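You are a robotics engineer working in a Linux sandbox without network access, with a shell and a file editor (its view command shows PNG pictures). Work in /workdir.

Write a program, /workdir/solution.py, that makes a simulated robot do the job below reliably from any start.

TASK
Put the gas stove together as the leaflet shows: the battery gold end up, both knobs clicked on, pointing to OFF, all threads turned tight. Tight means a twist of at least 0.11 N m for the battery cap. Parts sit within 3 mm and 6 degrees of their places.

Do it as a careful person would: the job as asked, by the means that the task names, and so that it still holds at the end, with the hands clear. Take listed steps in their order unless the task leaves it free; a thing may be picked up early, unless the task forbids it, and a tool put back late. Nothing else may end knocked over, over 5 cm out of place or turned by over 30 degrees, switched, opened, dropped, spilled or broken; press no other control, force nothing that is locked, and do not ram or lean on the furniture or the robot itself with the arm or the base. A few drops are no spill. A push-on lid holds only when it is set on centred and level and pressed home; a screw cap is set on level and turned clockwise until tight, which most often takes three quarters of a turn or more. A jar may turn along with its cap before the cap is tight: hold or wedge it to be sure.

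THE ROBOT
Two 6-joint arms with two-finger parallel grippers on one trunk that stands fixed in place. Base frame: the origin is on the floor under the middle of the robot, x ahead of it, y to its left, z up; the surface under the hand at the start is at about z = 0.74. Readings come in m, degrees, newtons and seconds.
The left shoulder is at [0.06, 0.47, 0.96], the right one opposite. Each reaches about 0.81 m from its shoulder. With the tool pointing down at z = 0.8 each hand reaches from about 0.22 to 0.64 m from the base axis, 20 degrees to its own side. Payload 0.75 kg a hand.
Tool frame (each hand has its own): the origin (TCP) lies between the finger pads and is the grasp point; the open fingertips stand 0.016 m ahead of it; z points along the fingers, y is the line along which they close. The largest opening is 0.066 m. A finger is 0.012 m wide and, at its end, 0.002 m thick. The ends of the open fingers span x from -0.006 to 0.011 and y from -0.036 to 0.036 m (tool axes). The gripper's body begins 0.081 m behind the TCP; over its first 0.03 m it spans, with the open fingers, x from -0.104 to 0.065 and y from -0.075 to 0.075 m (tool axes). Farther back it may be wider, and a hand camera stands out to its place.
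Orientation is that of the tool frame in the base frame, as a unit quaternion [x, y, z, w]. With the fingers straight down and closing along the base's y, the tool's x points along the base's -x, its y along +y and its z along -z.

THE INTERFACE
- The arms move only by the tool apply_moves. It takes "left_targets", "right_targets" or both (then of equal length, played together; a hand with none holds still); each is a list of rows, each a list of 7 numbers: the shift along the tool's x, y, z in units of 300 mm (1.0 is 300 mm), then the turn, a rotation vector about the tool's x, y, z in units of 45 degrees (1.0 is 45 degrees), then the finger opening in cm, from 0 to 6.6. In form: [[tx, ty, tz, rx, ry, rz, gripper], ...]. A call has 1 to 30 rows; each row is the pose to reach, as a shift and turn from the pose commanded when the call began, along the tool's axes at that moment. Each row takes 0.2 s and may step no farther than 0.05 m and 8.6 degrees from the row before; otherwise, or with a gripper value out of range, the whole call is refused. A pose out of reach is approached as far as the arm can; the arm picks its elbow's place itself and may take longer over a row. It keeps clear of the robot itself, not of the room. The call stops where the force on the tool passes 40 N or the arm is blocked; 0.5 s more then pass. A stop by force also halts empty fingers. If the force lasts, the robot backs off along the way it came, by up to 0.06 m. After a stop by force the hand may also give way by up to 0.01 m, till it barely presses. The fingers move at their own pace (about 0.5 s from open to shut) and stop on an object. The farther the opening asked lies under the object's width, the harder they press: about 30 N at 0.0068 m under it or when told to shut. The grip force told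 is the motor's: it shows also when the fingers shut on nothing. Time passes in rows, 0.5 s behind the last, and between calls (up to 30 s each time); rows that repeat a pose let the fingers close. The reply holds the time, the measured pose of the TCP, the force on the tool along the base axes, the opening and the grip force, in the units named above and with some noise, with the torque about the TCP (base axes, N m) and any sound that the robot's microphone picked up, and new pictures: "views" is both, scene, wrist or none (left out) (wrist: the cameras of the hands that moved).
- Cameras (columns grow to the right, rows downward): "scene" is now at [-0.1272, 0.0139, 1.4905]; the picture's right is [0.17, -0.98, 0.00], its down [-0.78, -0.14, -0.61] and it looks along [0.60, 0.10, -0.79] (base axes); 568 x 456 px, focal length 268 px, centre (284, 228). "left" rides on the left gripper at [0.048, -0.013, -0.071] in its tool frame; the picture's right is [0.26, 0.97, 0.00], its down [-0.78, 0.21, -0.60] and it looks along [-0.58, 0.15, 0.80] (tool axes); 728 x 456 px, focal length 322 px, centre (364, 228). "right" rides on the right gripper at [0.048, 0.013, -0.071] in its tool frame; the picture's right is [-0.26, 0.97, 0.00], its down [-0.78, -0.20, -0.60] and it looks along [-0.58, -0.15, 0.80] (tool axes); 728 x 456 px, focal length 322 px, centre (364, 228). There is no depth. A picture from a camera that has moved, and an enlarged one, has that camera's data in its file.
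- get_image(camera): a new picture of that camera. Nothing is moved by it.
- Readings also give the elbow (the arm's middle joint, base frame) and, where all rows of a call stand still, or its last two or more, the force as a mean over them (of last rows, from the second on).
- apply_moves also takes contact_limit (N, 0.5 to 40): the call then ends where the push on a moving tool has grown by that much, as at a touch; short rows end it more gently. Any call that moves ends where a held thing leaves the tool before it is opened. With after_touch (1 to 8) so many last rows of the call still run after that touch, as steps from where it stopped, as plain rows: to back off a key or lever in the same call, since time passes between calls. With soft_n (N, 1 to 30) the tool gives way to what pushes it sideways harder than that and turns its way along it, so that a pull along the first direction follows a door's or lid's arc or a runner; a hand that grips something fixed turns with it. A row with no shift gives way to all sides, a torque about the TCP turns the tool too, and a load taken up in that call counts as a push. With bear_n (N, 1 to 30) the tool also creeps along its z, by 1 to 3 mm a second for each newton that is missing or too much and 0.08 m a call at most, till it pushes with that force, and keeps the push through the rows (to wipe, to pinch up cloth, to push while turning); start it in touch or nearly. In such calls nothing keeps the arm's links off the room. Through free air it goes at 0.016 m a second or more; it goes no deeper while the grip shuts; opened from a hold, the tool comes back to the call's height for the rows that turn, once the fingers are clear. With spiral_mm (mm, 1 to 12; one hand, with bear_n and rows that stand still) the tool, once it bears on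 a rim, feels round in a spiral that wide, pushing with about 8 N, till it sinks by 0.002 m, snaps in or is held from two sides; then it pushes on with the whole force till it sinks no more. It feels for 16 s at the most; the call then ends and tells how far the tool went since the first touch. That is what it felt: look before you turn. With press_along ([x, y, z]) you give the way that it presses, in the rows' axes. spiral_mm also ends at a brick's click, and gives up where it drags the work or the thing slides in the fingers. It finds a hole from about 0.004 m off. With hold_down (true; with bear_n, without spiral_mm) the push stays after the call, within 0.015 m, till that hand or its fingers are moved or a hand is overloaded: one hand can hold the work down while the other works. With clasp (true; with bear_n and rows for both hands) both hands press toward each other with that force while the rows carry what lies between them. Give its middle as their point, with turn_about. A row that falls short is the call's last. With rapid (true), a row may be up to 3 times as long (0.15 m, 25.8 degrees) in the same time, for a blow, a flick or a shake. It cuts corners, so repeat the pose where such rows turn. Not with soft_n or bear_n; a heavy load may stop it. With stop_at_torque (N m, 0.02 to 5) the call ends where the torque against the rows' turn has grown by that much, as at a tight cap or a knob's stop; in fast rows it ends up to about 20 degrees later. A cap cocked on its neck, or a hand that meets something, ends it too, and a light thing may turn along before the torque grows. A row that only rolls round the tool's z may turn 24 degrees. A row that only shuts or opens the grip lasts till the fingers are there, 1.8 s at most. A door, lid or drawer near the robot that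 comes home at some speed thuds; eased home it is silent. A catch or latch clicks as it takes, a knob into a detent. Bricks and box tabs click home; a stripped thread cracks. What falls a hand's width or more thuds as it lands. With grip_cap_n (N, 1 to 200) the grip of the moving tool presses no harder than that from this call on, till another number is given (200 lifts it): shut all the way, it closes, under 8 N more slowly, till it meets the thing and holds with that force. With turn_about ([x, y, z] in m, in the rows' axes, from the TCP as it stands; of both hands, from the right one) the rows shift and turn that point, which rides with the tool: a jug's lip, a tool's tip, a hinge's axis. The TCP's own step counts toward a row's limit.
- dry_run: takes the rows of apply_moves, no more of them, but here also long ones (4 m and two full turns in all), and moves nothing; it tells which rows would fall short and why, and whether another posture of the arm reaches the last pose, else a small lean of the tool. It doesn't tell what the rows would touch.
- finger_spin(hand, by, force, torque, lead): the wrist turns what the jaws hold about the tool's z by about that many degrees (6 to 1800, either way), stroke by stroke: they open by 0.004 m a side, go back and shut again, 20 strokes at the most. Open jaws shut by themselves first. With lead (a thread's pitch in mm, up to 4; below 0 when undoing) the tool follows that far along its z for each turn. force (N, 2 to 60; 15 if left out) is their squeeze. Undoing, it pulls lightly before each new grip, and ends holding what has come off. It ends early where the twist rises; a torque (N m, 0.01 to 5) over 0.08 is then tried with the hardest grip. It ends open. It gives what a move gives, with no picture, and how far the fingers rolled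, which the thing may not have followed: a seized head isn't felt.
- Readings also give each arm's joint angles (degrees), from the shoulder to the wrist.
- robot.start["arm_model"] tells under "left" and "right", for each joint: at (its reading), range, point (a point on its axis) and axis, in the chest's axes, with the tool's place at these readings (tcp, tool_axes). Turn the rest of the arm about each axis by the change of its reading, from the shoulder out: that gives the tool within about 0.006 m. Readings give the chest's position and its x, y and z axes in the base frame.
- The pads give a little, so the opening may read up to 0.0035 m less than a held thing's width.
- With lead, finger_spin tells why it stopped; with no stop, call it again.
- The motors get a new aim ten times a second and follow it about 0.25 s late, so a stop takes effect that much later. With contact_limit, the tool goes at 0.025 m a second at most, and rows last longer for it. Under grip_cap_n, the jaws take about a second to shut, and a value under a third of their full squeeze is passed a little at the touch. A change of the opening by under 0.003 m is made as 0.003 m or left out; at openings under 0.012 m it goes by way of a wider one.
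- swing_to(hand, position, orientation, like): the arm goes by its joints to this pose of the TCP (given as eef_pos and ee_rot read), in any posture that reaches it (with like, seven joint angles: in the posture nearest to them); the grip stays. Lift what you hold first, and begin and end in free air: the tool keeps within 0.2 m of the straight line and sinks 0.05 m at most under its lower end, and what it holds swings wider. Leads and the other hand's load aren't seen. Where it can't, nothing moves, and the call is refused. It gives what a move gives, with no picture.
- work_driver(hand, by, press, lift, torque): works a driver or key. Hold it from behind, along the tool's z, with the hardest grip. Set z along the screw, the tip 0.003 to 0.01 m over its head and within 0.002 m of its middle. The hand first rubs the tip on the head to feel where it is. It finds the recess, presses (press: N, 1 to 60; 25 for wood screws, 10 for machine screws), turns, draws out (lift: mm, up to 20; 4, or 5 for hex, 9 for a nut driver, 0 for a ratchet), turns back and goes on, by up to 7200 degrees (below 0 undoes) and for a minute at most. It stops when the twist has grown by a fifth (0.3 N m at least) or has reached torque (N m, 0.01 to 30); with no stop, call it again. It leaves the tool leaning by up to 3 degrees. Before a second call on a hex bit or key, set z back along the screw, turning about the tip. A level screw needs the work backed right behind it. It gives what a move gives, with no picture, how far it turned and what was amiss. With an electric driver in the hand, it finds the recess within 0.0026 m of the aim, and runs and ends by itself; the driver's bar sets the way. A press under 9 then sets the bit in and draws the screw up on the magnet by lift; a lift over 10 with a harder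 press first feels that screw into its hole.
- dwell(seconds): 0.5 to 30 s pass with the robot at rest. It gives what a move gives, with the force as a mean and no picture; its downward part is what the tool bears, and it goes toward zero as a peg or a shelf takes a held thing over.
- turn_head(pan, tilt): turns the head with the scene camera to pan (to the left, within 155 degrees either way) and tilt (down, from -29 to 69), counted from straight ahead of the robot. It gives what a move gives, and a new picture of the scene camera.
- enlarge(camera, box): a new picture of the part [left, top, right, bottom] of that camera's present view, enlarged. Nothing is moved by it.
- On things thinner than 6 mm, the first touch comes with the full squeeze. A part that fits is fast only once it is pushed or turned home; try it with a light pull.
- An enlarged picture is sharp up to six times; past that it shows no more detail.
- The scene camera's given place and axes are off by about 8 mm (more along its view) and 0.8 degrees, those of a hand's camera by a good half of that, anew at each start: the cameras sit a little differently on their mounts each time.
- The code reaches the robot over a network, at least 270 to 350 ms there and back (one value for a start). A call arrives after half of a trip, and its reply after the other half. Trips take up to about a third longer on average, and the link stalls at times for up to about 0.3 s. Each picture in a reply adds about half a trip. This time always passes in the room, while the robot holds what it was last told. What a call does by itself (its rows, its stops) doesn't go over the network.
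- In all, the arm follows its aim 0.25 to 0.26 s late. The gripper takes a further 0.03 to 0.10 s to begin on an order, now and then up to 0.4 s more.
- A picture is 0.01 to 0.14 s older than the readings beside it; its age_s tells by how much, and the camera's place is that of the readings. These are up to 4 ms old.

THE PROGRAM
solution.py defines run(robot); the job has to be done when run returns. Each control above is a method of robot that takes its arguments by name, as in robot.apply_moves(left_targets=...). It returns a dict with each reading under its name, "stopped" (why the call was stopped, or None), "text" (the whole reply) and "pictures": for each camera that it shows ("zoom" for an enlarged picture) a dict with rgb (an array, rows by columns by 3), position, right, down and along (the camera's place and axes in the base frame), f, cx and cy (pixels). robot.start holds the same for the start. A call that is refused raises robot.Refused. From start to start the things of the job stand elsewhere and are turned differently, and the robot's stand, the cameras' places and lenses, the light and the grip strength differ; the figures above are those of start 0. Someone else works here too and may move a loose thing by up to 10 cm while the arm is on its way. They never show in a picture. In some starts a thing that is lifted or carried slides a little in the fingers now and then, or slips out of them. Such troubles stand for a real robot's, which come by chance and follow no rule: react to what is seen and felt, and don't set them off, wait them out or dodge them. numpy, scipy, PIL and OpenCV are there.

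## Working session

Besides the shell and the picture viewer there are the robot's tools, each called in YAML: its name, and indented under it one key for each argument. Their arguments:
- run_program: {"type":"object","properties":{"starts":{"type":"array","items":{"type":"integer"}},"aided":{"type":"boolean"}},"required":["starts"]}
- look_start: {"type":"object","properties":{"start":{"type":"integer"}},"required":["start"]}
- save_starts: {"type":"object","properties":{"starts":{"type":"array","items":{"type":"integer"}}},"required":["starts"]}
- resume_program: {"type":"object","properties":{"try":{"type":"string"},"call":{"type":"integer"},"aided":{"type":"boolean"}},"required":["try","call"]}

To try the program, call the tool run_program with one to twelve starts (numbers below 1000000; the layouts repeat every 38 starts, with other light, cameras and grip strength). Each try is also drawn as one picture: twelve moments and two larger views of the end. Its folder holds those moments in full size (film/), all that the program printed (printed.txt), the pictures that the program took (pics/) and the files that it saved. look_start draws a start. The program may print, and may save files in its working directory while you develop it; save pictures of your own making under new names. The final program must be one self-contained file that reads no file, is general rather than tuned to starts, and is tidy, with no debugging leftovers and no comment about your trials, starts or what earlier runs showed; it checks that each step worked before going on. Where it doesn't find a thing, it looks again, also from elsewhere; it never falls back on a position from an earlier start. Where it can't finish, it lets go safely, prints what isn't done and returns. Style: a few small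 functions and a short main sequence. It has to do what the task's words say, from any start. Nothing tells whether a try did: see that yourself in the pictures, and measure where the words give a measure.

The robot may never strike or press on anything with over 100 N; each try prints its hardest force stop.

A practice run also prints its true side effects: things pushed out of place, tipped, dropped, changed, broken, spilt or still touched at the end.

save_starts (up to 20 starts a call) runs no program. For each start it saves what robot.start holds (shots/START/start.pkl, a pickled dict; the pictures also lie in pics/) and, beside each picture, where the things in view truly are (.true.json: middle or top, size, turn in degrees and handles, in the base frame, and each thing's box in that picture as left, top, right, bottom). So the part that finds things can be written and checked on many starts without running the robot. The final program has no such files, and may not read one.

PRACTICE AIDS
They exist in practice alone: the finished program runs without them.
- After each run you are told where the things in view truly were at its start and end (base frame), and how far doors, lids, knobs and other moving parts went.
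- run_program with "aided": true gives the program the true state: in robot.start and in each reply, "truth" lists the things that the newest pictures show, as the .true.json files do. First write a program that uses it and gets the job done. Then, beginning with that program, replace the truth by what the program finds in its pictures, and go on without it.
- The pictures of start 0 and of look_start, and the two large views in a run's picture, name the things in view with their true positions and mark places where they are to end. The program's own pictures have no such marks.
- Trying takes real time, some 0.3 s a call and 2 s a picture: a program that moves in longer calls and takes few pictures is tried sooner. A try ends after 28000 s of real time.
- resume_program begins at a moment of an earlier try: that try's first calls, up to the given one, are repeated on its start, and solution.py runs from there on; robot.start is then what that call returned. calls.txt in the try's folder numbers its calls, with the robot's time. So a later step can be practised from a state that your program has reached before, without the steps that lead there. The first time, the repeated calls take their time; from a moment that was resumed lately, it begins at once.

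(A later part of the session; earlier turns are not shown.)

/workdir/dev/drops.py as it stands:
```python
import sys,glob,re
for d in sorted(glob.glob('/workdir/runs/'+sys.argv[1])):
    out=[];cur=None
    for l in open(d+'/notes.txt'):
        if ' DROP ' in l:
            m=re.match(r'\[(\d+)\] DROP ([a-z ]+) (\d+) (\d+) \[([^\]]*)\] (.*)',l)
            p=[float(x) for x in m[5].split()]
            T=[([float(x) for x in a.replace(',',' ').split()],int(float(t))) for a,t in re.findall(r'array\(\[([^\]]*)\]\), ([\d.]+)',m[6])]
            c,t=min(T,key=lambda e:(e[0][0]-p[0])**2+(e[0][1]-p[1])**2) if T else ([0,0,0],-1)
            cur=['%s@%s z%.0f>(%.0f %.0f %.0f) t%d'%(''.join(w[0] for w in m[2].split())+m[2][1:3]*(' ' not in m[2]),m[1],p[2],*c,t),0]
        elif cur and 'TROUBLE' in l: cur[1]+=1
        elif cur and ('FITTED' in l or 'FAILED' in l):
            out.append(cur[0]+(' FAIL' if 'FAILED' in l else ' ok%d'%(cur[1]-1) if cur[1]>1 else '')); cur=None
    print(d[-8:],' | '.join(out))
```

```bash
cd /workdir && python dev/drops.py '018*'; grep -H FAILED runs/018*/notes.txt | sed 's/runs.018_//; s/.notes.txt//; s/array//g' | cut -c1-200
```

```text
8_start0 dr@217 z852>(492 255 821) t3 | dr@270 z878>(463 -215 748) t0 FAIL | lb@504 z853>(342 -74 822) t0 | lfr@565 z857>(416 -145 819) t0 | ps@745 z933>(513 -255 772) t0 | kno@872 z871>(294 192 753) t129 FAIL | kno@1087 z883>(340 50 824) t0
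_start11 bat@80 z905>(490 127 835) t0 | bc@137 z882>(414 -14 822) t0 | dr@247 z879>(488 239 830) t11 | dr@306 z853>(439 -319 748) t0 | lb@363 z859>(243 -151 762) t158 | sb@437 z884>(379 171 822) t0 | lfr@495 z870>(317 -100 774) t89 FAIL | sfr@687 z876>(365 289 819) t0 | sbc@744 z876>(294 102 748) t0 | ps@836 z919>(493 -128 844) t1 | kno@924 z870>(263 -8 754) t0
_start13 bat@95 z905>(344 146 753) t90 FAIL | dr@294 z857>(480 -333 748) t0 | lb@362 z882>(439 -197 822) t0 | sfr@529 z864>(569 317 749) t0 | ps@738 z924>(604 270 804) t27 | ps@820 z940>(537 -149 842) t0 | kno@874 z880>(396 60 830) t27 | kno@937 z885>(385 -59 824) t0
_start15 bat@70 z890>(459 48 835) t0 | bc@139 z887>(574 11 822) t0 | dr@347 z881>(583 -268 748) t0 | lb@421 z805>(366 -449 752) t0 | lfr@545 z789>(366 -130 749) t0 | lbc@645 z816>(387 -193 748) t0 | sbc@712 z876>(410 166 748) t180 | ps@811 z898>(588 179 842) t5 | ps@886 z904>(600 -123 844) t1 | kno@934 z864>(394 142 754) t0 | kno@991 z795>(372 53 754) t0
_start20 bat@78 z893>(309 211 753) t90 FAIL | dr@136 z874>(471 382 818) t0 | dr@190 z870>(499 -223 761) t12 | lb@247 z884>(374 56 822) t0 | sb@308 z859>(267 396 752) t0 | lfr@367 z870>(483 -181 749) t0 ok1 | sfr@466 z841>(307 490 749) t0 | sbc@549 z870>(267 333 748) t0 ok2 | ps@704 z909>(602 499 772) t0 | ps@786 z945>(509 -36 844) t1 | kno@889 z873>(365 211 824) t0 FAIL
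8_start4 bat@79 z902>(358 189 753) t90 FAIL | dr@264 z875>(508 366 748) t0 | dr@326 z854>(445 -328 748) t0 | sb@433 z855>(327 340 752) t0 | sfr@539 z853>(992 369 9) t180 FAIL | lbc@598 z883>(442 67 818) t0 | ps@680 z934>(540 203 842) t0 | kno@759 z894>(331 59 754) t0 | kno@820 z868>(357 14 754) t0
8_start6 bat@71 z893>(490 81 823) t90 | bc@138 z858>(410 -190 752) t0 ok1 | dr@364 z855>(511 359 748) t0 | dr@415 z858>(561 -329 748) t0 | sbc@700 z789>(361 158 748) t0 | ps@778 z945>(608 285 802) t37 | ps@829 z958>(640 -453 772) t180 FAIL | kno@880 z876>(410 21 754) t0 FAIL
8_start8 bat@70 z901>(281 149 765) t0 | bc@125 z881>(517 -136 822) t0 | dr@252 z875>(493 365 748) t0 | lb@333 z862>(332 -110 822) t0 | lfr@417 z878>(355 -67 819) t0 | ps@584 z962>(538 330 806) t26 | ps@654 z935>(498 -235 803) t37 | kno@745 z882>(282 -13 754) t0
start0:[481] FAILED drip ring the drip ring could not be fitted [(([ 568., -266.,  780.]), 150, -118.0), (([489., 234., 818.]), 0, -163.0)]
start0:[1056] FAILED knob the knob could not be fitted [(([294., 192., 753.]), 129, 166.0), (([256.,  79., 754.]), 0, 26.0)]
start11:[664] FAILED large flame ring the large flame ring could not be fitted [(([ 317., -100.,  774.]), 90, -103.0)]
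start13:[250] FAILED battery the battery could not be fitted [(([344., 146., 753.]), 90, 102.0)]
start20:[115] FAILED battery the battery could not be found [(([309., 211., 753.]), 90, 31.0)]
start20:[926] FAILED knob the knob could not be found [(([365., 211., 824.]), 0, -90.0)]
start4:[244] FAILED battery the battery could not be fitted [(([358., 189., 753.]), 90, 158.0)]
start4:[576] FAILED small flame ring the small flame ring could not be found []
start6:[862] FAILED pan support the pan support could not be found [(([ 640., -453.,  772.]), 180, -24.0), (([588., 134., 835.]), 0, 180.0)]
start6:[1234] FAILED knob the knob could not be fitted [(([465.,  61., 824.]), 0, -99.0), (([325., -83., 754.]), 0, 159.0)]
```

```bash
cd /workdir && cat > dev/n.sh <<'E'
#!/bin/bash
# n.sh RUN from to [width]
echo "== $1"; grep -v -E "settle|wiggle|\] stove |stroke|  seat " /workdir/runs/$1/notes.txt | awk -F'[][]' -v a=$2 -v b=$3 '$2>=a && $2<=b' | sed 's/array//g; s/  */ /g' | cut -c1-${4:-165}
E
chmod +x dev/n.sh; dev/n.sh 018_start6 868 990; dev/n.sh 018_start0 270 350;  dev/n.sh 018_start13 95 140; dev/n.sh 018_start20 78 115; dev/n.sh 018_start4 79 125
```

```text
== 018_start6
[868] inspect knob 0.93 [-0.86 -0.12 0.59] turn [ 0.01 -0.04 1.56]
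[876] gripped 0.0108 [ 0.71 -0.63 1.16]
[880] DROP knob 11 28 [420.57 33. 876.12] [(([410., 21., 754.]), 0, -152.0), (([325., -83., 754.]), 0, 159.0)]
[880] TROUBLE knob dropped
[888] leads [(([403.89, 14.66, 766.09]), 15, 0.78, 28)]
[890] trace knob [403.89 14.66 766.09] [(([411.52, 15.82, 755.11]), 2, 0.92, 115)]
[892] trace knob [372.16 5.37 754.39] [(([412.36, 14.96, 753.39]), 4, 0.88, 114)]
[892] at [411.74 15.39 755.12] 0.0
[892] plan knob right direct 8.4 (45, 0, 0) 45 [411.74 15.39 741.32] 0 [467.16 56.18 810. ] 0
[895] inspect knob 0.79 [ 0.63 0.27 -0.69] turn [ 0.02 0. -0.24]
[900] gripped 0.0343 [ 0.31 -0.37 -1.37]
[902] held 0.64 [-0.03 0.38 -0.03] [ 0.01 -0.48 0.27]
[905] down [0.91 1.88 6.87] [-1.4 -1.4 7.5]
[908] down [0.41 0.53 1.03] [-1.1 -2.6 4.8]
[909] press [0.68 0.53 0.77] [-3.8 -5.3 7.8] []
[910] press [0.88 0.76 0.64] [-2.9 -5.1 8.7] []
[911] press [ 1.28 1.37 -0.67] [-4.3 -9. 10.4] []
[912] press [ 1.65 1.58 -0.74] [ -7.3 -11. 13. ] []
[913] press [ 1.76 1.67 -0.92] [ -9.6 -15.9 17.2] []
[914] press [ 1.93 1.76 -0.98] [-12.3 -17.7 19.5] []
[915] press [ 2.14 2.06 -1.48] [-15.5 -23.1 22.3] []
[916] press [ 2.77 2.57 -2.17] [-13.7 -19.9 21.5] []
[917] press [ 3.07 2.77 -3.57] [-14.3 -20.6 22.9] ['heard: snap']
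[923] sits knob 0.89 [ 0.69 -0.96 -0.01] lean 1.9 turn -8.86 43.35 8.87
[923] TRUE [ 0.47 -0.75 0.28] 0 -99.0
[923] TROUBLE knob it does not sit right
[930] leads [(([460.34, 55.34, 825.51]), 139, 0.94, 24)]
[932] trace knob [460.34 55.34 825.51] [(([467.87, 56.17, 823.78]), 1, 0.89, 91)]
[934] trace knob [467.16 56.18 823.8 ] [(([467.23, 56.02, 824.36]), 1, 0.87, 95)]
[934] at [467.39 56.3 824.37] 0.0
[934] plan knob left direct 0.7 (0, 0, 0) 20 [467.39 56.3 810.57] 0 [467.16 56.18 810. ] 0
[936] inspect knob 0.41 [-1.08 -2. 0.93] turn [0.09 0.01 3.91]
[936] TROUBLE knob it is no longer as it was seen
[944] leads [(([467.09, 55.7 , 824.07]), 13, 0.84, 25)]
[946] trace knob [467.09 55.7 824.07] [(([466.02, 57.5 , 824.8 ]), 0, 0.91, 90)]
[948] trace knob [467.39 56.3 824.37] [(([467.6 , 56.04, 824.02]), 1, 0.91, 97)]
[948] at [467.76 56.28 824.02] 0.0
[948] plan knob left direct 1.4 (0, 0, 0) 30 [467.76 56.28 810.22] 0 [467.16 56.18 810. ] 0
[950] inspect knob 0.85 [ 0.17 -1.56 0.55] turn [0.03 0.03 0.03]
[956] gripped 0.0111 [ 0.3 -0.14 -0.94]
[957] press [0.11 0. 0.3 ] [-3.7 3.2 9. ] []
[958] press [ 0.06 -0.03 0.21] [-5.1 4.6 11.1] []
[959] press [ 0.18 -0.08 0.12] [-6.8 5.2 15.7] []
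[960] press [ 0.15 -0.21 0.13] [-10.6 10.2 16.4] []
[961] press [ 0.25 -0.21 0.03] [-10.3 9.3 19.8] []
[962] press [ 0.39 -0.37 -0.07] [-16.5 15.7 22.2] []
[963] press [ 0.34 -0.53 -0.28] [-17.1 16.8 24.8] []
[964] press [ 0.31 -0.57 -0.38] [-16. 13.7 27. ] []
[965] press [ 0.37 -0.7 -0.48] [-18. 15.3 30.1] []
[966] STOPPED stopped in row 1 (left hand): the force on the tool passed its limit at 43 N (the readings are from after the stop); the commanded pose is now the meas
[966] TROUBLE knob stopped in row 1 (left hand): the force on the tool passed its limit at 43 N (the readings are from after the stop); the commanded pose is now the
[974] leads [(([461.69, 54.06, 823.01]), 143, 0.93, 24)]
[976] trace knob [461.69 54.06 823.01] [(([467.46, 56.14, 823.68]), 1, 0.91, 96)]
[978] trace knob [467.16 56.18 823.8 ] [(([467.49, 55.95, 824.25]), 1, 0.91, 102)]
[978] at [467.6 56.19 824.25] 0.0
[978] plan knob left direct 2.0 (0, 0, 0) 38 [467.6 56.19 810.45] 0 [467.16 56.18 810. ] 0
[980] inspect knob 0.86 [-0.57 -2.14 1.6 ] turn [-0.04 0.01 -0.11]
[988] gripped 0.0111 [0.56 0.52 0.48]
[989] press [-0.23 0.09 -0.3 ] [-4.8 2. 11.2] []
[990] press [-0.22 -0.06 -0.34] [-7.1 4.1 13.3] []
== 018_start0
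[270] DROP drip ring 9 14 [417.56 -73.91 878.16] [(([ 463., -215., 748.]), 0, 102.0), (([489., 234., 818.]), 0, -163.0)]
[270] TROUBLE drip ring dropped
[281] leads [(([ 463.19, -220.31, 746.63]), 1, 0.63, 42)]
[283] trace drip ring [ 463.19 -220.31 746.63] [(([ 462.26, -220.27, 747.27]), 1, 0.89, 161)]
[285] trace drip ring [ 427.63 -281.75 747.88] [(([ 462.26, -220.27, 747.27]), 1, 0.89, 161)]
[285] at [ 462.24 -220.33 747.27] 0.0
[285] plan drip ring right direct 0.9 (0, 0, 0.0645) 0 [ 462.24 -220.33 739.47] 0 [491.54 -40.67 810. ] 0
[287] inspect drip ring 0.81 [0.24 0.3 1.22] turn [ 0.15 -0.01 0. ]
[294] gripped 0.0017 [0.61 0.34 0.92]
[295] STOPPED stopped in row 11 (right hand): the held thing left the tool; the commanded pose is now the measured one
[295] TROUBLE drip ring stopped in row 11 (right hand): the held thing left the tool; the commanded pose is now the measured one
[306] leads [(([ 567.76, -272.68, 780.62]), 51, 0.56, 3)]
[308] trace drip ring [ 567.76 -272.68 780.62] [(([ 563.57, -270. , 783.73]), 39, 0.43, -53)]
[310] trace drip ring [ 462.48 -220.04 748.48] [(([ 563.57, -270. , 783.73]), 39, 0.43, -53)]
[310] at [ 567.76 -272.68 780.62] 51.09
[310] plan drip ring right direct 2.3 (0, 0, 0.0645) -15 [ 573.57 -274.45 775.72] 51 [491.54 -40.67 810. ] 0
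[312] inspect drip ring 0.31 [-3.23 1.18 1.5 ] turn [-4.42 0.68 -0. ]
[312] TROUBLE drip ring it is no longer as it was seen
[323] leads [(([ 568.43, -271.16, 783.21]), 40, 0.66, 16)]
[325] trace drip ring [ 568.43 -271.16 783.21] [(([ 563.11, -269.74, 785.33]), 34, 0.48, -70)]
[327] trace drip ring [ 567.76 -272.68 780.62] [(([ 561.93, -269. , 788.38]), 27, 0.61, -65)]
[327] at [ 568.43 -271.16 783.21] 40.37
[327] plan drip ring right direct 2.0 (0, 0, 0.0645) 20 [ 573. -273.31 777.26] 40 [491.54 -40.67 810. ] 0
[329] inspect drip ring 0.29 [-6.67 7.63 -0.05] turn [ 0.44 -0.77 -0. ]
[329] TROUBLE drip ring it is no longer as it was seen
[341] leads [(([ 568.32, -271.1 , 783.18]), 40, 0.61, 2)]
[343] trace drip ring [ 568.32 -271.1 783.18] [(([ 562.09, -268.94, 788.41]), 27, 0.63, -53)]
[345] trace drip ring [ 568.43 -271.16 783.21] [(([ 562.53, -268.88, 788.07]), 27, 0.62, -56)]
[345] at [ 568.32 -271.1 783.18] 40.37
[345] plan drip ring right direct 2.3 (0, 0, 0.0645) 30 [ 572.88 -273.28 777.24] 40 [491.54 -40.67 810. ] 0
[347] inspect drip ring 0.31 [-6.81 9.17 0.57] turn [-0.02 0.2 -0. ]
[347] TROUBLE drip ring it is no longer as it was seen
== 018_start13
[95] DROP battery 14 18 [550.96 8.9 904.83] [(([344., 146., 753.]), 90, 102.0)]
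[95] TROUBLE battery dropped
[106] leads [(([348.72, 143.05, 752.34]), 93, 0.83, 28)]
[108] trace battery [348.72 143.05 752.34] [(([348.7 , 144.19, 750.7 ]), 88, 0.82, 49)]
[110] trace battery [280.12 137.17 766.18] [(([348.7 , 144.19, 750.7 ]), 88, 0.82, 49)]
[110] at [348.7 144.19 750.7 ] 87.66
[110] TROUBLE battery no hand can get at it
[121] leads [(([349.25, 143.18, 751.5 ]), 92, 0.83, 27)]
[123] trace battery [349.25 143.18 751.5 ] [(([348.88, 144.22, 750.44]), 88, 0.8, 47)]
[125] trace battery [348.7 144.19 750.7 ] [(([349.19, 144.07, 750.58]), 88, 0.8, 48)]
[125] at [349.19 144.07 750.58] 87.68
[125] TROUBLE battery no hand can get at it
[136] leads [(([350.55, 143.53, 749.48]), 92, 0.87, 31)]
[138] trace battery [350.55 143.53 749.48] [(([348.6 , 144.34, 750.74]), 88, 0.75, 47)]
[140] trace battery [349.19 144.07 750.58] [(([349.61, 143.54, 749.3 ]), 87, 0.8, 50)]
[140] at [349.61 143.54 749.3 ] 86.53
[140] TROUBLE battery no hand can get at it
== 018_start20
[78] DROP battery 5 17 [332.06 221.5 893.33] [(([309., 211., 753.]), 90, 31.0)]
[78] TROUBLE battery dropped
[89] leads []
[91] trace battery [269. 240.24 764.69] []
[115] FAILED battery the battery could not be found [(([309., 211., 753.]), 90, 31.0)]
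== 018_start4
[79] DROP battery 7 18 [393.35 109.49 901.63] [(([358., 189., 753.]), 90, 158.0)]
[79] TROUBLE battery dropped
[90] leads [(([359.54, 189.15, 749.63]), 93, 0.96, 32)]
[92] trace battery [359.54 189.15 749.63] [(([358.75, 186.95, 748.75]), 91, 0.84, 62)]
[94] trace battery [275.51 143.66 764.77] [(([358.75, 186.95, 748.75]), 91, 0.84, 62)]
[94] at [358.75 186.95 748.75] 90.51
[94] TROUBLE battery no hand can get at it
[105] leads [(([358.62, 188.63, 750.92]), 93, 0.96, 33)]
[107] trace battery [358.62 188.63 750.92] [(([358.3 , 187.32, 750.41]), 90, 0.83, 65)]
[109] trace battery [358.75 186.95 748.75] [(([358.95, 187.04, 748.33]), 91, 0.85, 60)]
[109] at [358.3 187.32 750.41] 89.76
[109] TROUBLE battery no hand can get at it
[120] leads [(([358.02, 188.39, 751.84]), 92, 0.94, 32)]
[122] trace battery [358.02 188.39 751.84] [(([358.03, 187.1 , 750.53]), 93, 0.8, 63)]
[124] trace battery [358.3 187.32 750.41] [(([358.14, 188.69, 751.14]), 87, 0.75, 61)]
[124] at [358.03 187.1 750.53] 93.11
[124] TROUBLE battery no hand can get at it
```

```bash
cd /workdir; wc -l src/*.py; ls; cat build.sh
```

```text
  164 src/1_geometry.py
  204 src/2_shapes.py
  204 src/3_pictures.py
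   91 src/3b_search.py
  147 src/4_arm.py
  308 src/5_bench.py
  278 src/6_handling.py
 1396 total
__pycache__
build.sh
dev
pics
runs
shots
solution.py
src
src_bak1
src_bak2
src_bak3
src_bak4
src_bak5
start0
#!/bin/bash
cd /workdir; cat $(ls src/*.py | LC_ALL=C sort) > dev/all.py; cat dev/all.py dev/wrap.py $1 > solution.py; python -m py_compile solution.py
```

```bash
cd /workdir; cat src/6_handling.py
```

```text
# ---------------------------------------------------------------- handling

def holding(arm, hold):
    return max(hold.width - 0.0055, 0.0005) < arm.width < hold.width + 0.003


def inspect(bench, part, plan):
    """The part's pose as the hand sees it from close by."""
    arm, shape = plan.arm, part.kind.shape
    arm.grip = OPEN
    bench.travel(arm, plan.source @ viewing(plan.grip, shape))
    view = arm.look()
    seen = match(view, part.kind, plan.source, 0.012, 0.0045, 0.1 if lean(plan.source) > 3 else 0.005)
    note("  inspect", part.name, seen.share, (seen.pose - plan.source)[:3, 3] * 1e3, "turn", np.degrees(untwist(inv(plan.source) @ seen.pose)[3:]))
    show(view, shape, seen.pose)
    if seen.share < 0.5 or abs(heading(inv(plan.source) @ seen.pose)) > 15:
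        raise Trouble("it is no longer as it was seen")
    return steadied(seen.pose)


def pick(part, plan):
    """Closes the fingers on the part and notes how it lies in them."""
    arm, hold, depth = plan.arm, plan.hold, depth_of(plan.grip, part.kind.shape)

    def short(distance):
        return part.pose @ shift(*distance * outward(plan.grip)) @ plan.grip

    arm.grip, arm.snapped = hold.opening, False
    arm.move(short(depth + 0.012), step=0.015)
    arm.settle(short(depth + 0.004), 0.0013)
    arm.settle(short(0.004), 0.0015, 1)
    arm.settle(short(0), 0.0013, 2)
    if norm((arm.pose - short(0))[:3, 3]) > 0.0025:
        arm.settle(short(0), 0.002, 3)
    if norm((arm.pose - short(0))[:3, 3]) > 0.005:
        raise Trouble("something is in the fingers' way")
    arm.set_grip(hold.width - 0.009, grip_cap_n=200)
    note("  gripped", arm.width, (arm.pose - short(0))[:3, 3] * 1e3)
    if not holding(arm, hold):
        raise Trouble("the fingers did not close on it")
    held, middle = inv(arm.pose) @ part.pose, turn("z", hold.angle) @ shift(hold.along, hold.across)
    arm.held = shift(y=(inv(plan.grip) @ middle - held @ middle)[1, 3]) @ held


def sight_held(arm, view, shape):
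    """Corrects the part's pose in the fingers by the picture; tells how well the part is seen there."""
    expected, span = arm.pose @ arm.held, np.arange(-0.009, 0.0091, 0.0015)
    slack = [0.002, 0.002, 0.002, 0.04, 0.04, 0.03 * (shape in (KNOB, SUPPORT))]
    pose, share = refine(view, shape.outline, [expected], np.zeros((1, 3)), slack)
    if share < 0.8:
        tips = arm.pose @ shift(0.004, 0, 0.012)
        poses = [tips @ turn("y", pitch) @ turn("x", bank) @ inv(tips) @ expected
                 for pitch in (0, -5, 5, -10, 10, -16, 16) for bank in (0, -3, 3, -8, 8)]
        other, better = refine(view, shape.outline, poses, grid(span, [0], span) @ arm.pose[:3, :3].T, slack)
        pose, share = (other, better) if better > share + 0.15 else (pose, share)
    note("  held", share, (inv(expected) @ pose)[:3, 3] * 1e3, np.degrees(untwist(inv(expected) @ pose)[3:]))
    show(view, shape, pose)
    if share > 0.35:
        arm.held = inv(arm.pose) @ pose
    return share


def sight_seat(bench, view, seat, onto=None):
    """The seat's pose as this view has it, from the holes and rims of the hob and from what the part goes onto."""
    marks = moved(inv(seat) @ bench.stove, STOVE_EDGES)
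    if not onto:
        return fit(view, lambda eye: marks, seat, [0.0007, 0.0007, 0.0004, 0.001, 0.001, 0.002], (6, 4, 2, 2))[0]
    foot, span = (0, 0, HOB + onto[1] - seat[2, 3]), np.arange(-0.0045, 0.0046, 0.0015)
    marks = marks[view.shows(carry(seat, marks[:, :3]))]
    pose, share = refine(view, lambda eye: np.vstack([marks, placed(onto[0], foot, eye)]), [seat],
                         grid(span, span, (-0.003, -0.0015, 0, 0.0015, 0.003)), [0.002, 0.002, 0.001] + [0.005] * 3)
    note("  onto", share, (pose - seat)[:3, 3] * 1e3)
    return shift(*(pose - seat)[:3, 3]) @ seat if share > 0.35 and apart(pose, seat) < 0.0055 else sight_seat(bench, view, seat)


def present(bench, part, arm, target, depth, onto=None):
    """Brings the held part over the target; gives the tool's pose at which it will be there."""
    bench.travel(arm, shift(z=depth + 0.012) @ target @ inv(arm.held), part)
    view = arm.look()
    sight_held(arm, view, part.kind.shape)
    if not part.kind.shape.wide:
        view.hide(carry(arm.pose @ arm.held, part.kind.shape.edges[:, :3]))
    seen = sight_seat(bench, view, target, onto)
    note("  seat", (seen - target)[:3, 3] * 1e3)
    return seen @ inv(arm.held)


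def feel_in(arm, goal, enough):
    """Lowers the part to the goal; while it stands on a rim, circles and then pecks round. Tells whether it got there."""
    def height():
        return arm.pose[2, 3] - goal[2, 3]

    arm.move(shift(z=-0.002) @ goal, step=0.002)
    note("  down", (arm.pose - goal)[:3, 3] * 1e3, arm.force)
    for radius in (0.002, 0.003, 0.0045):
        if height() > enough:
            arm.move(*[shift(*point) @ goal for point in circle(0, 0, max(height() - 0.004, -0.002), radius, 10)[:, :3]])
            arm.move(shift(z=-0.002) @ goal, step=0.002)
            note("  wiggle", radius, (arm.pose - goal)[:3, 3] * 1e3, arm.force)
    for x, y in circle(0, 0, 0, 0.0023, 6)[[0, 3, 1, 4, 2, 5], :2]:
        if height() > enough:
            arm.settle(shift(x, y, height() + 0.003) @ goal, 0.001, 2)
            arm.move(shift(x, y, -0.002) @ goal, step=0.002)
            note("  wiggle peck", (arm.pose - goal)[:3, 3] * 1e3, arm.force)
    return height() < enough


def insert(bench, part, plan):
    """Puts the held part into its seat; gives the tool's pose there."""
    arm, kind = plan.arm, part.kind
    depth = kind.entry - kind.rest
    for _ in range(2):
        goal = present(bench, part, arm, shift(z=kind.rest - kind.seat) @ plan.target, depth, kind.onto)
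        arm.settle(shift(z=depth + 0.006) @ goal, 0.0012, 2)
        arm.settle(shift(z=depth + 0.003) @ goal, 0.0008, 4)
        levels = [depth - 0.008, 0] if depth > 0.0105 else [0]
        if all(feel_in(arm, shift(z=level) @ goal, min(depth / 2, 0.004)) for level in levels) or kind.shape.wide:
            return goal
    raise Trouble("it does not go in")


def put_down(bench, part, plan, pose):
    arm = plan.arm
    goal = present(bench, part, arm, pose, 0.004)
    arm.settle(shift(z=0.006) @ goal, 0.0015, 2)
    arm.move(shift(z=-0.002) @ goal, step=0.002)
    note("  put", (arm.pose - goal)[:3, 3] * 1e3, arm.force)
    part.pose = pose
    let_go(part, plan)


def let_go(part, plan):
    arm, shape = plan.arm, part.kind.shape
    arm.move(arm.pose)
    grip, arm.held = inv(arm.held), None
    arm.set_grip(plan.hold.opening)
    frame = arm.pose @ inv(grip)
    arm.move(frame @ shift(*(depth_of(grip, shape) + 0.005) * outward(grip)) @ grip, step=0.008)
    arm.grip = OPEN
    arm.move(frame @ viewing(grip, shape))


def click_on(arm, goal):
    """Presses the knob on, harder and harder, until it is heard to snap."""
    for depth in np.arange(0.005, 0.046, 0.003):
        if arm.snapped or arm.force[2] > 32:
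            break
        arm.move(shift(z=-depth) @ goal, step=0.003)
        note("  press", (arm.pose - goal)[:3, 3] * 1e3, arm.force, heard(arm.reply))
    return arm.snapped


def tighten(plan, goal):
    """Screws the battery cap down stroke by stroke, until the twist has risen well over what tight needs."""
    arm, grip, cap = plan.arm, inv(plan.arm.held), goal @ plan.arm.held
    middle, centre = bearing(arm.side, cap[:3, 3]), shift(*cap[:3, 3])
    half = max(a for a in range(15, 61, 5)
               if a == 15 or all(strain(arm.side, centre @ turn("z", middle + b) @ grip) < np.inf for b in (a, -a)))
    start, turned_by, twists = middle + wrap(heading(cap) - middle), 0, [0]

    def at(angle, press=0.0):
        height = max(centre[2, 3] - HOB - PITCH * turned_by / 360, 0)
        return shift(*centre[:2, 3], HOB + height - press) @ turn("z", angle) @ grip

    while turned_by < 1500:
        arm.set_grip(0, grip_cap_n=28)
        stroke = np.arange(start, middle - half, -4.0)[1:]
        for angles in np.array_split(stroke, 1 + len(stroke) // 10) if len(stroke) else []:
            arm.move(*[at(angle, 0.002) for angle in angles])
            turned_by += 4 * len(angles)
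            note("  stroke", turned_by, ((arm.pose @ inv(grip))[:3, 3] - [*centre[:2, 3], HOB]) * 1e3, arm.force, arm.torque, arm.width, heard(arm.reply))
            twists.append(arm.torque)
            if min(twists[-2:]) > TIGHT:
                return True
        arm.move(arm.pose)
        arm.set_grip(plan.hold.opening)
        start, grip = middle + half, plan.grip
        arm.move(*[at(angle) for angle in np.linspace(middle - half, start, 9)])
        arm.settle(at(start), 0.0015, 2)
    return False


def sits(bench, name, seat):
    """Whether the head camera sees a part of this name level and the right way up in the seat."""
    kind, view = KINDS[name], bench.head_view(seat[:3, 3])
    seat = sight_seat(bench, view, seat)
    seen = match(view, kind, seat, 0.009, tilt=0.1, floor=kind.sunk)
    flipped = match(view, kind, seat @ kind.shape.resting(tip=180), 0.009, 0.0075)
    note("  sits", name, seen.share, (seen.pose - seat)[:3, 3] * 1e3, "lean", lean(seen.pose), "turn", wrap(heading(seen.pose) - heading(seat)), seen.evidence, flipped.evidence)
    show(view, kind.shape, seen.pose, kind.sunk)
    head_check(bench, kind, seat)
    return (seen.share > 0.6 and seen.evidence > max(flipped.evidence - 5, 5) and apart(seen.pose, seat) < 0.003
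            and np.radians(lean(seen.pose)) * kind.shape.radius < 0.0016 and abs(wrap(heading(seen.pose) - heading(seat))) < 6)


def advance(bench, part, seat):
    """Carries the part once: into its seat, or to a spot from which it can be got there."""
    def there(T):
        return apart(T, seat) < 0.005 and lean(T) < 10

    shape = part.kind.shape
    if there(part.pose) and shape not in (LID, KNOB) and sits(bench, part.name, seat):
        part.pose, part.fitted = seat, True
        return
    plan = bench.route(part, seat)
    arm = plan.arm
    bench.failures.append((part.name, arm, plan.hold, plan.tilt))
    part.pose = inspect(bench, part, plan)
    pick(part, plan)
    try:
        if not plan.direct:
            put_down(bench, part, plan, plan.target)
        elif there(part.pose) and (shape is LID or shape is KNOB and abs(wrap(heading(part.pose) - heading(seat))) < 10):
            goal = arm.pose
        else:
            goal = insert(bench, part, plan)
    except Trouble:
        if arm.held is not None and holding(arm, plan.hold):
            put_down(bench, part, plan, part.pose)
        raise
    if plan.direct:
        part.pose = plan.target
        fast = tighten(plan, goal) if shape is LID else shape is not KNOB or click_on(arm, goal)
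        let_go(part, plan)
        part.fitted = fast and sits(bench, part.name, plan.target)
        if not part.fitted:
            raise Trouble("it does not sit right" if fast else "it is not fast")
    bench.failures.pop()


def retreat(arm):
    """Opens the fingers and lifts the hand clear."""
    for _ in range(3):
        try:
            arm.held = None
            arm.set_grip(min(arm.width + 0.014, OPEN))
            return arm.move(shift(z=np.clip(0.93 - arm.pose[2, 3], 0, 0.05)) @ arm.pose, step=0.01)
        except Trouble:
            continue


def fit_part(bench, name, place):
    """Does one step of the leaflet, with a new look and a new try after each mishap."""
    before, part, mishap = bench.overlook(), None, False
    for _ in range(12):
        try:
            if mishap and part in bench.parts:
                bench.trace(part, place, before)
            seat, mishap = bench.seat(name, place), False
            part = bench.find(name, seat)
            if not part:
                break
            advance(bench, part, seat)
            if part.fitted:
                return
        except Trouble as trouble:
            mishap = True
            print(f"{name}: {trouble}")
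            note("TROUBLE", name, trouble)
            for arm in bench.arms:
                retreat(arm)
    raise Trouble(f"the {name} could not be {'fitted' if part else 'found'}")


def run(robot):
    bench, steps = Bench(robot), list(STEPS)
    try:
        bench.find_stove()
        while steps:
            fit_part(bench, *steps[0])
            steps.pop(0)
        print("The stove is put together.")
    except Trouble as trouble:
        for arm in bench.arms:
            retreat(arm)
        print(f"Stopped, as {trouble}. Not done:", ", ".join(name for name, _ in steps))
```

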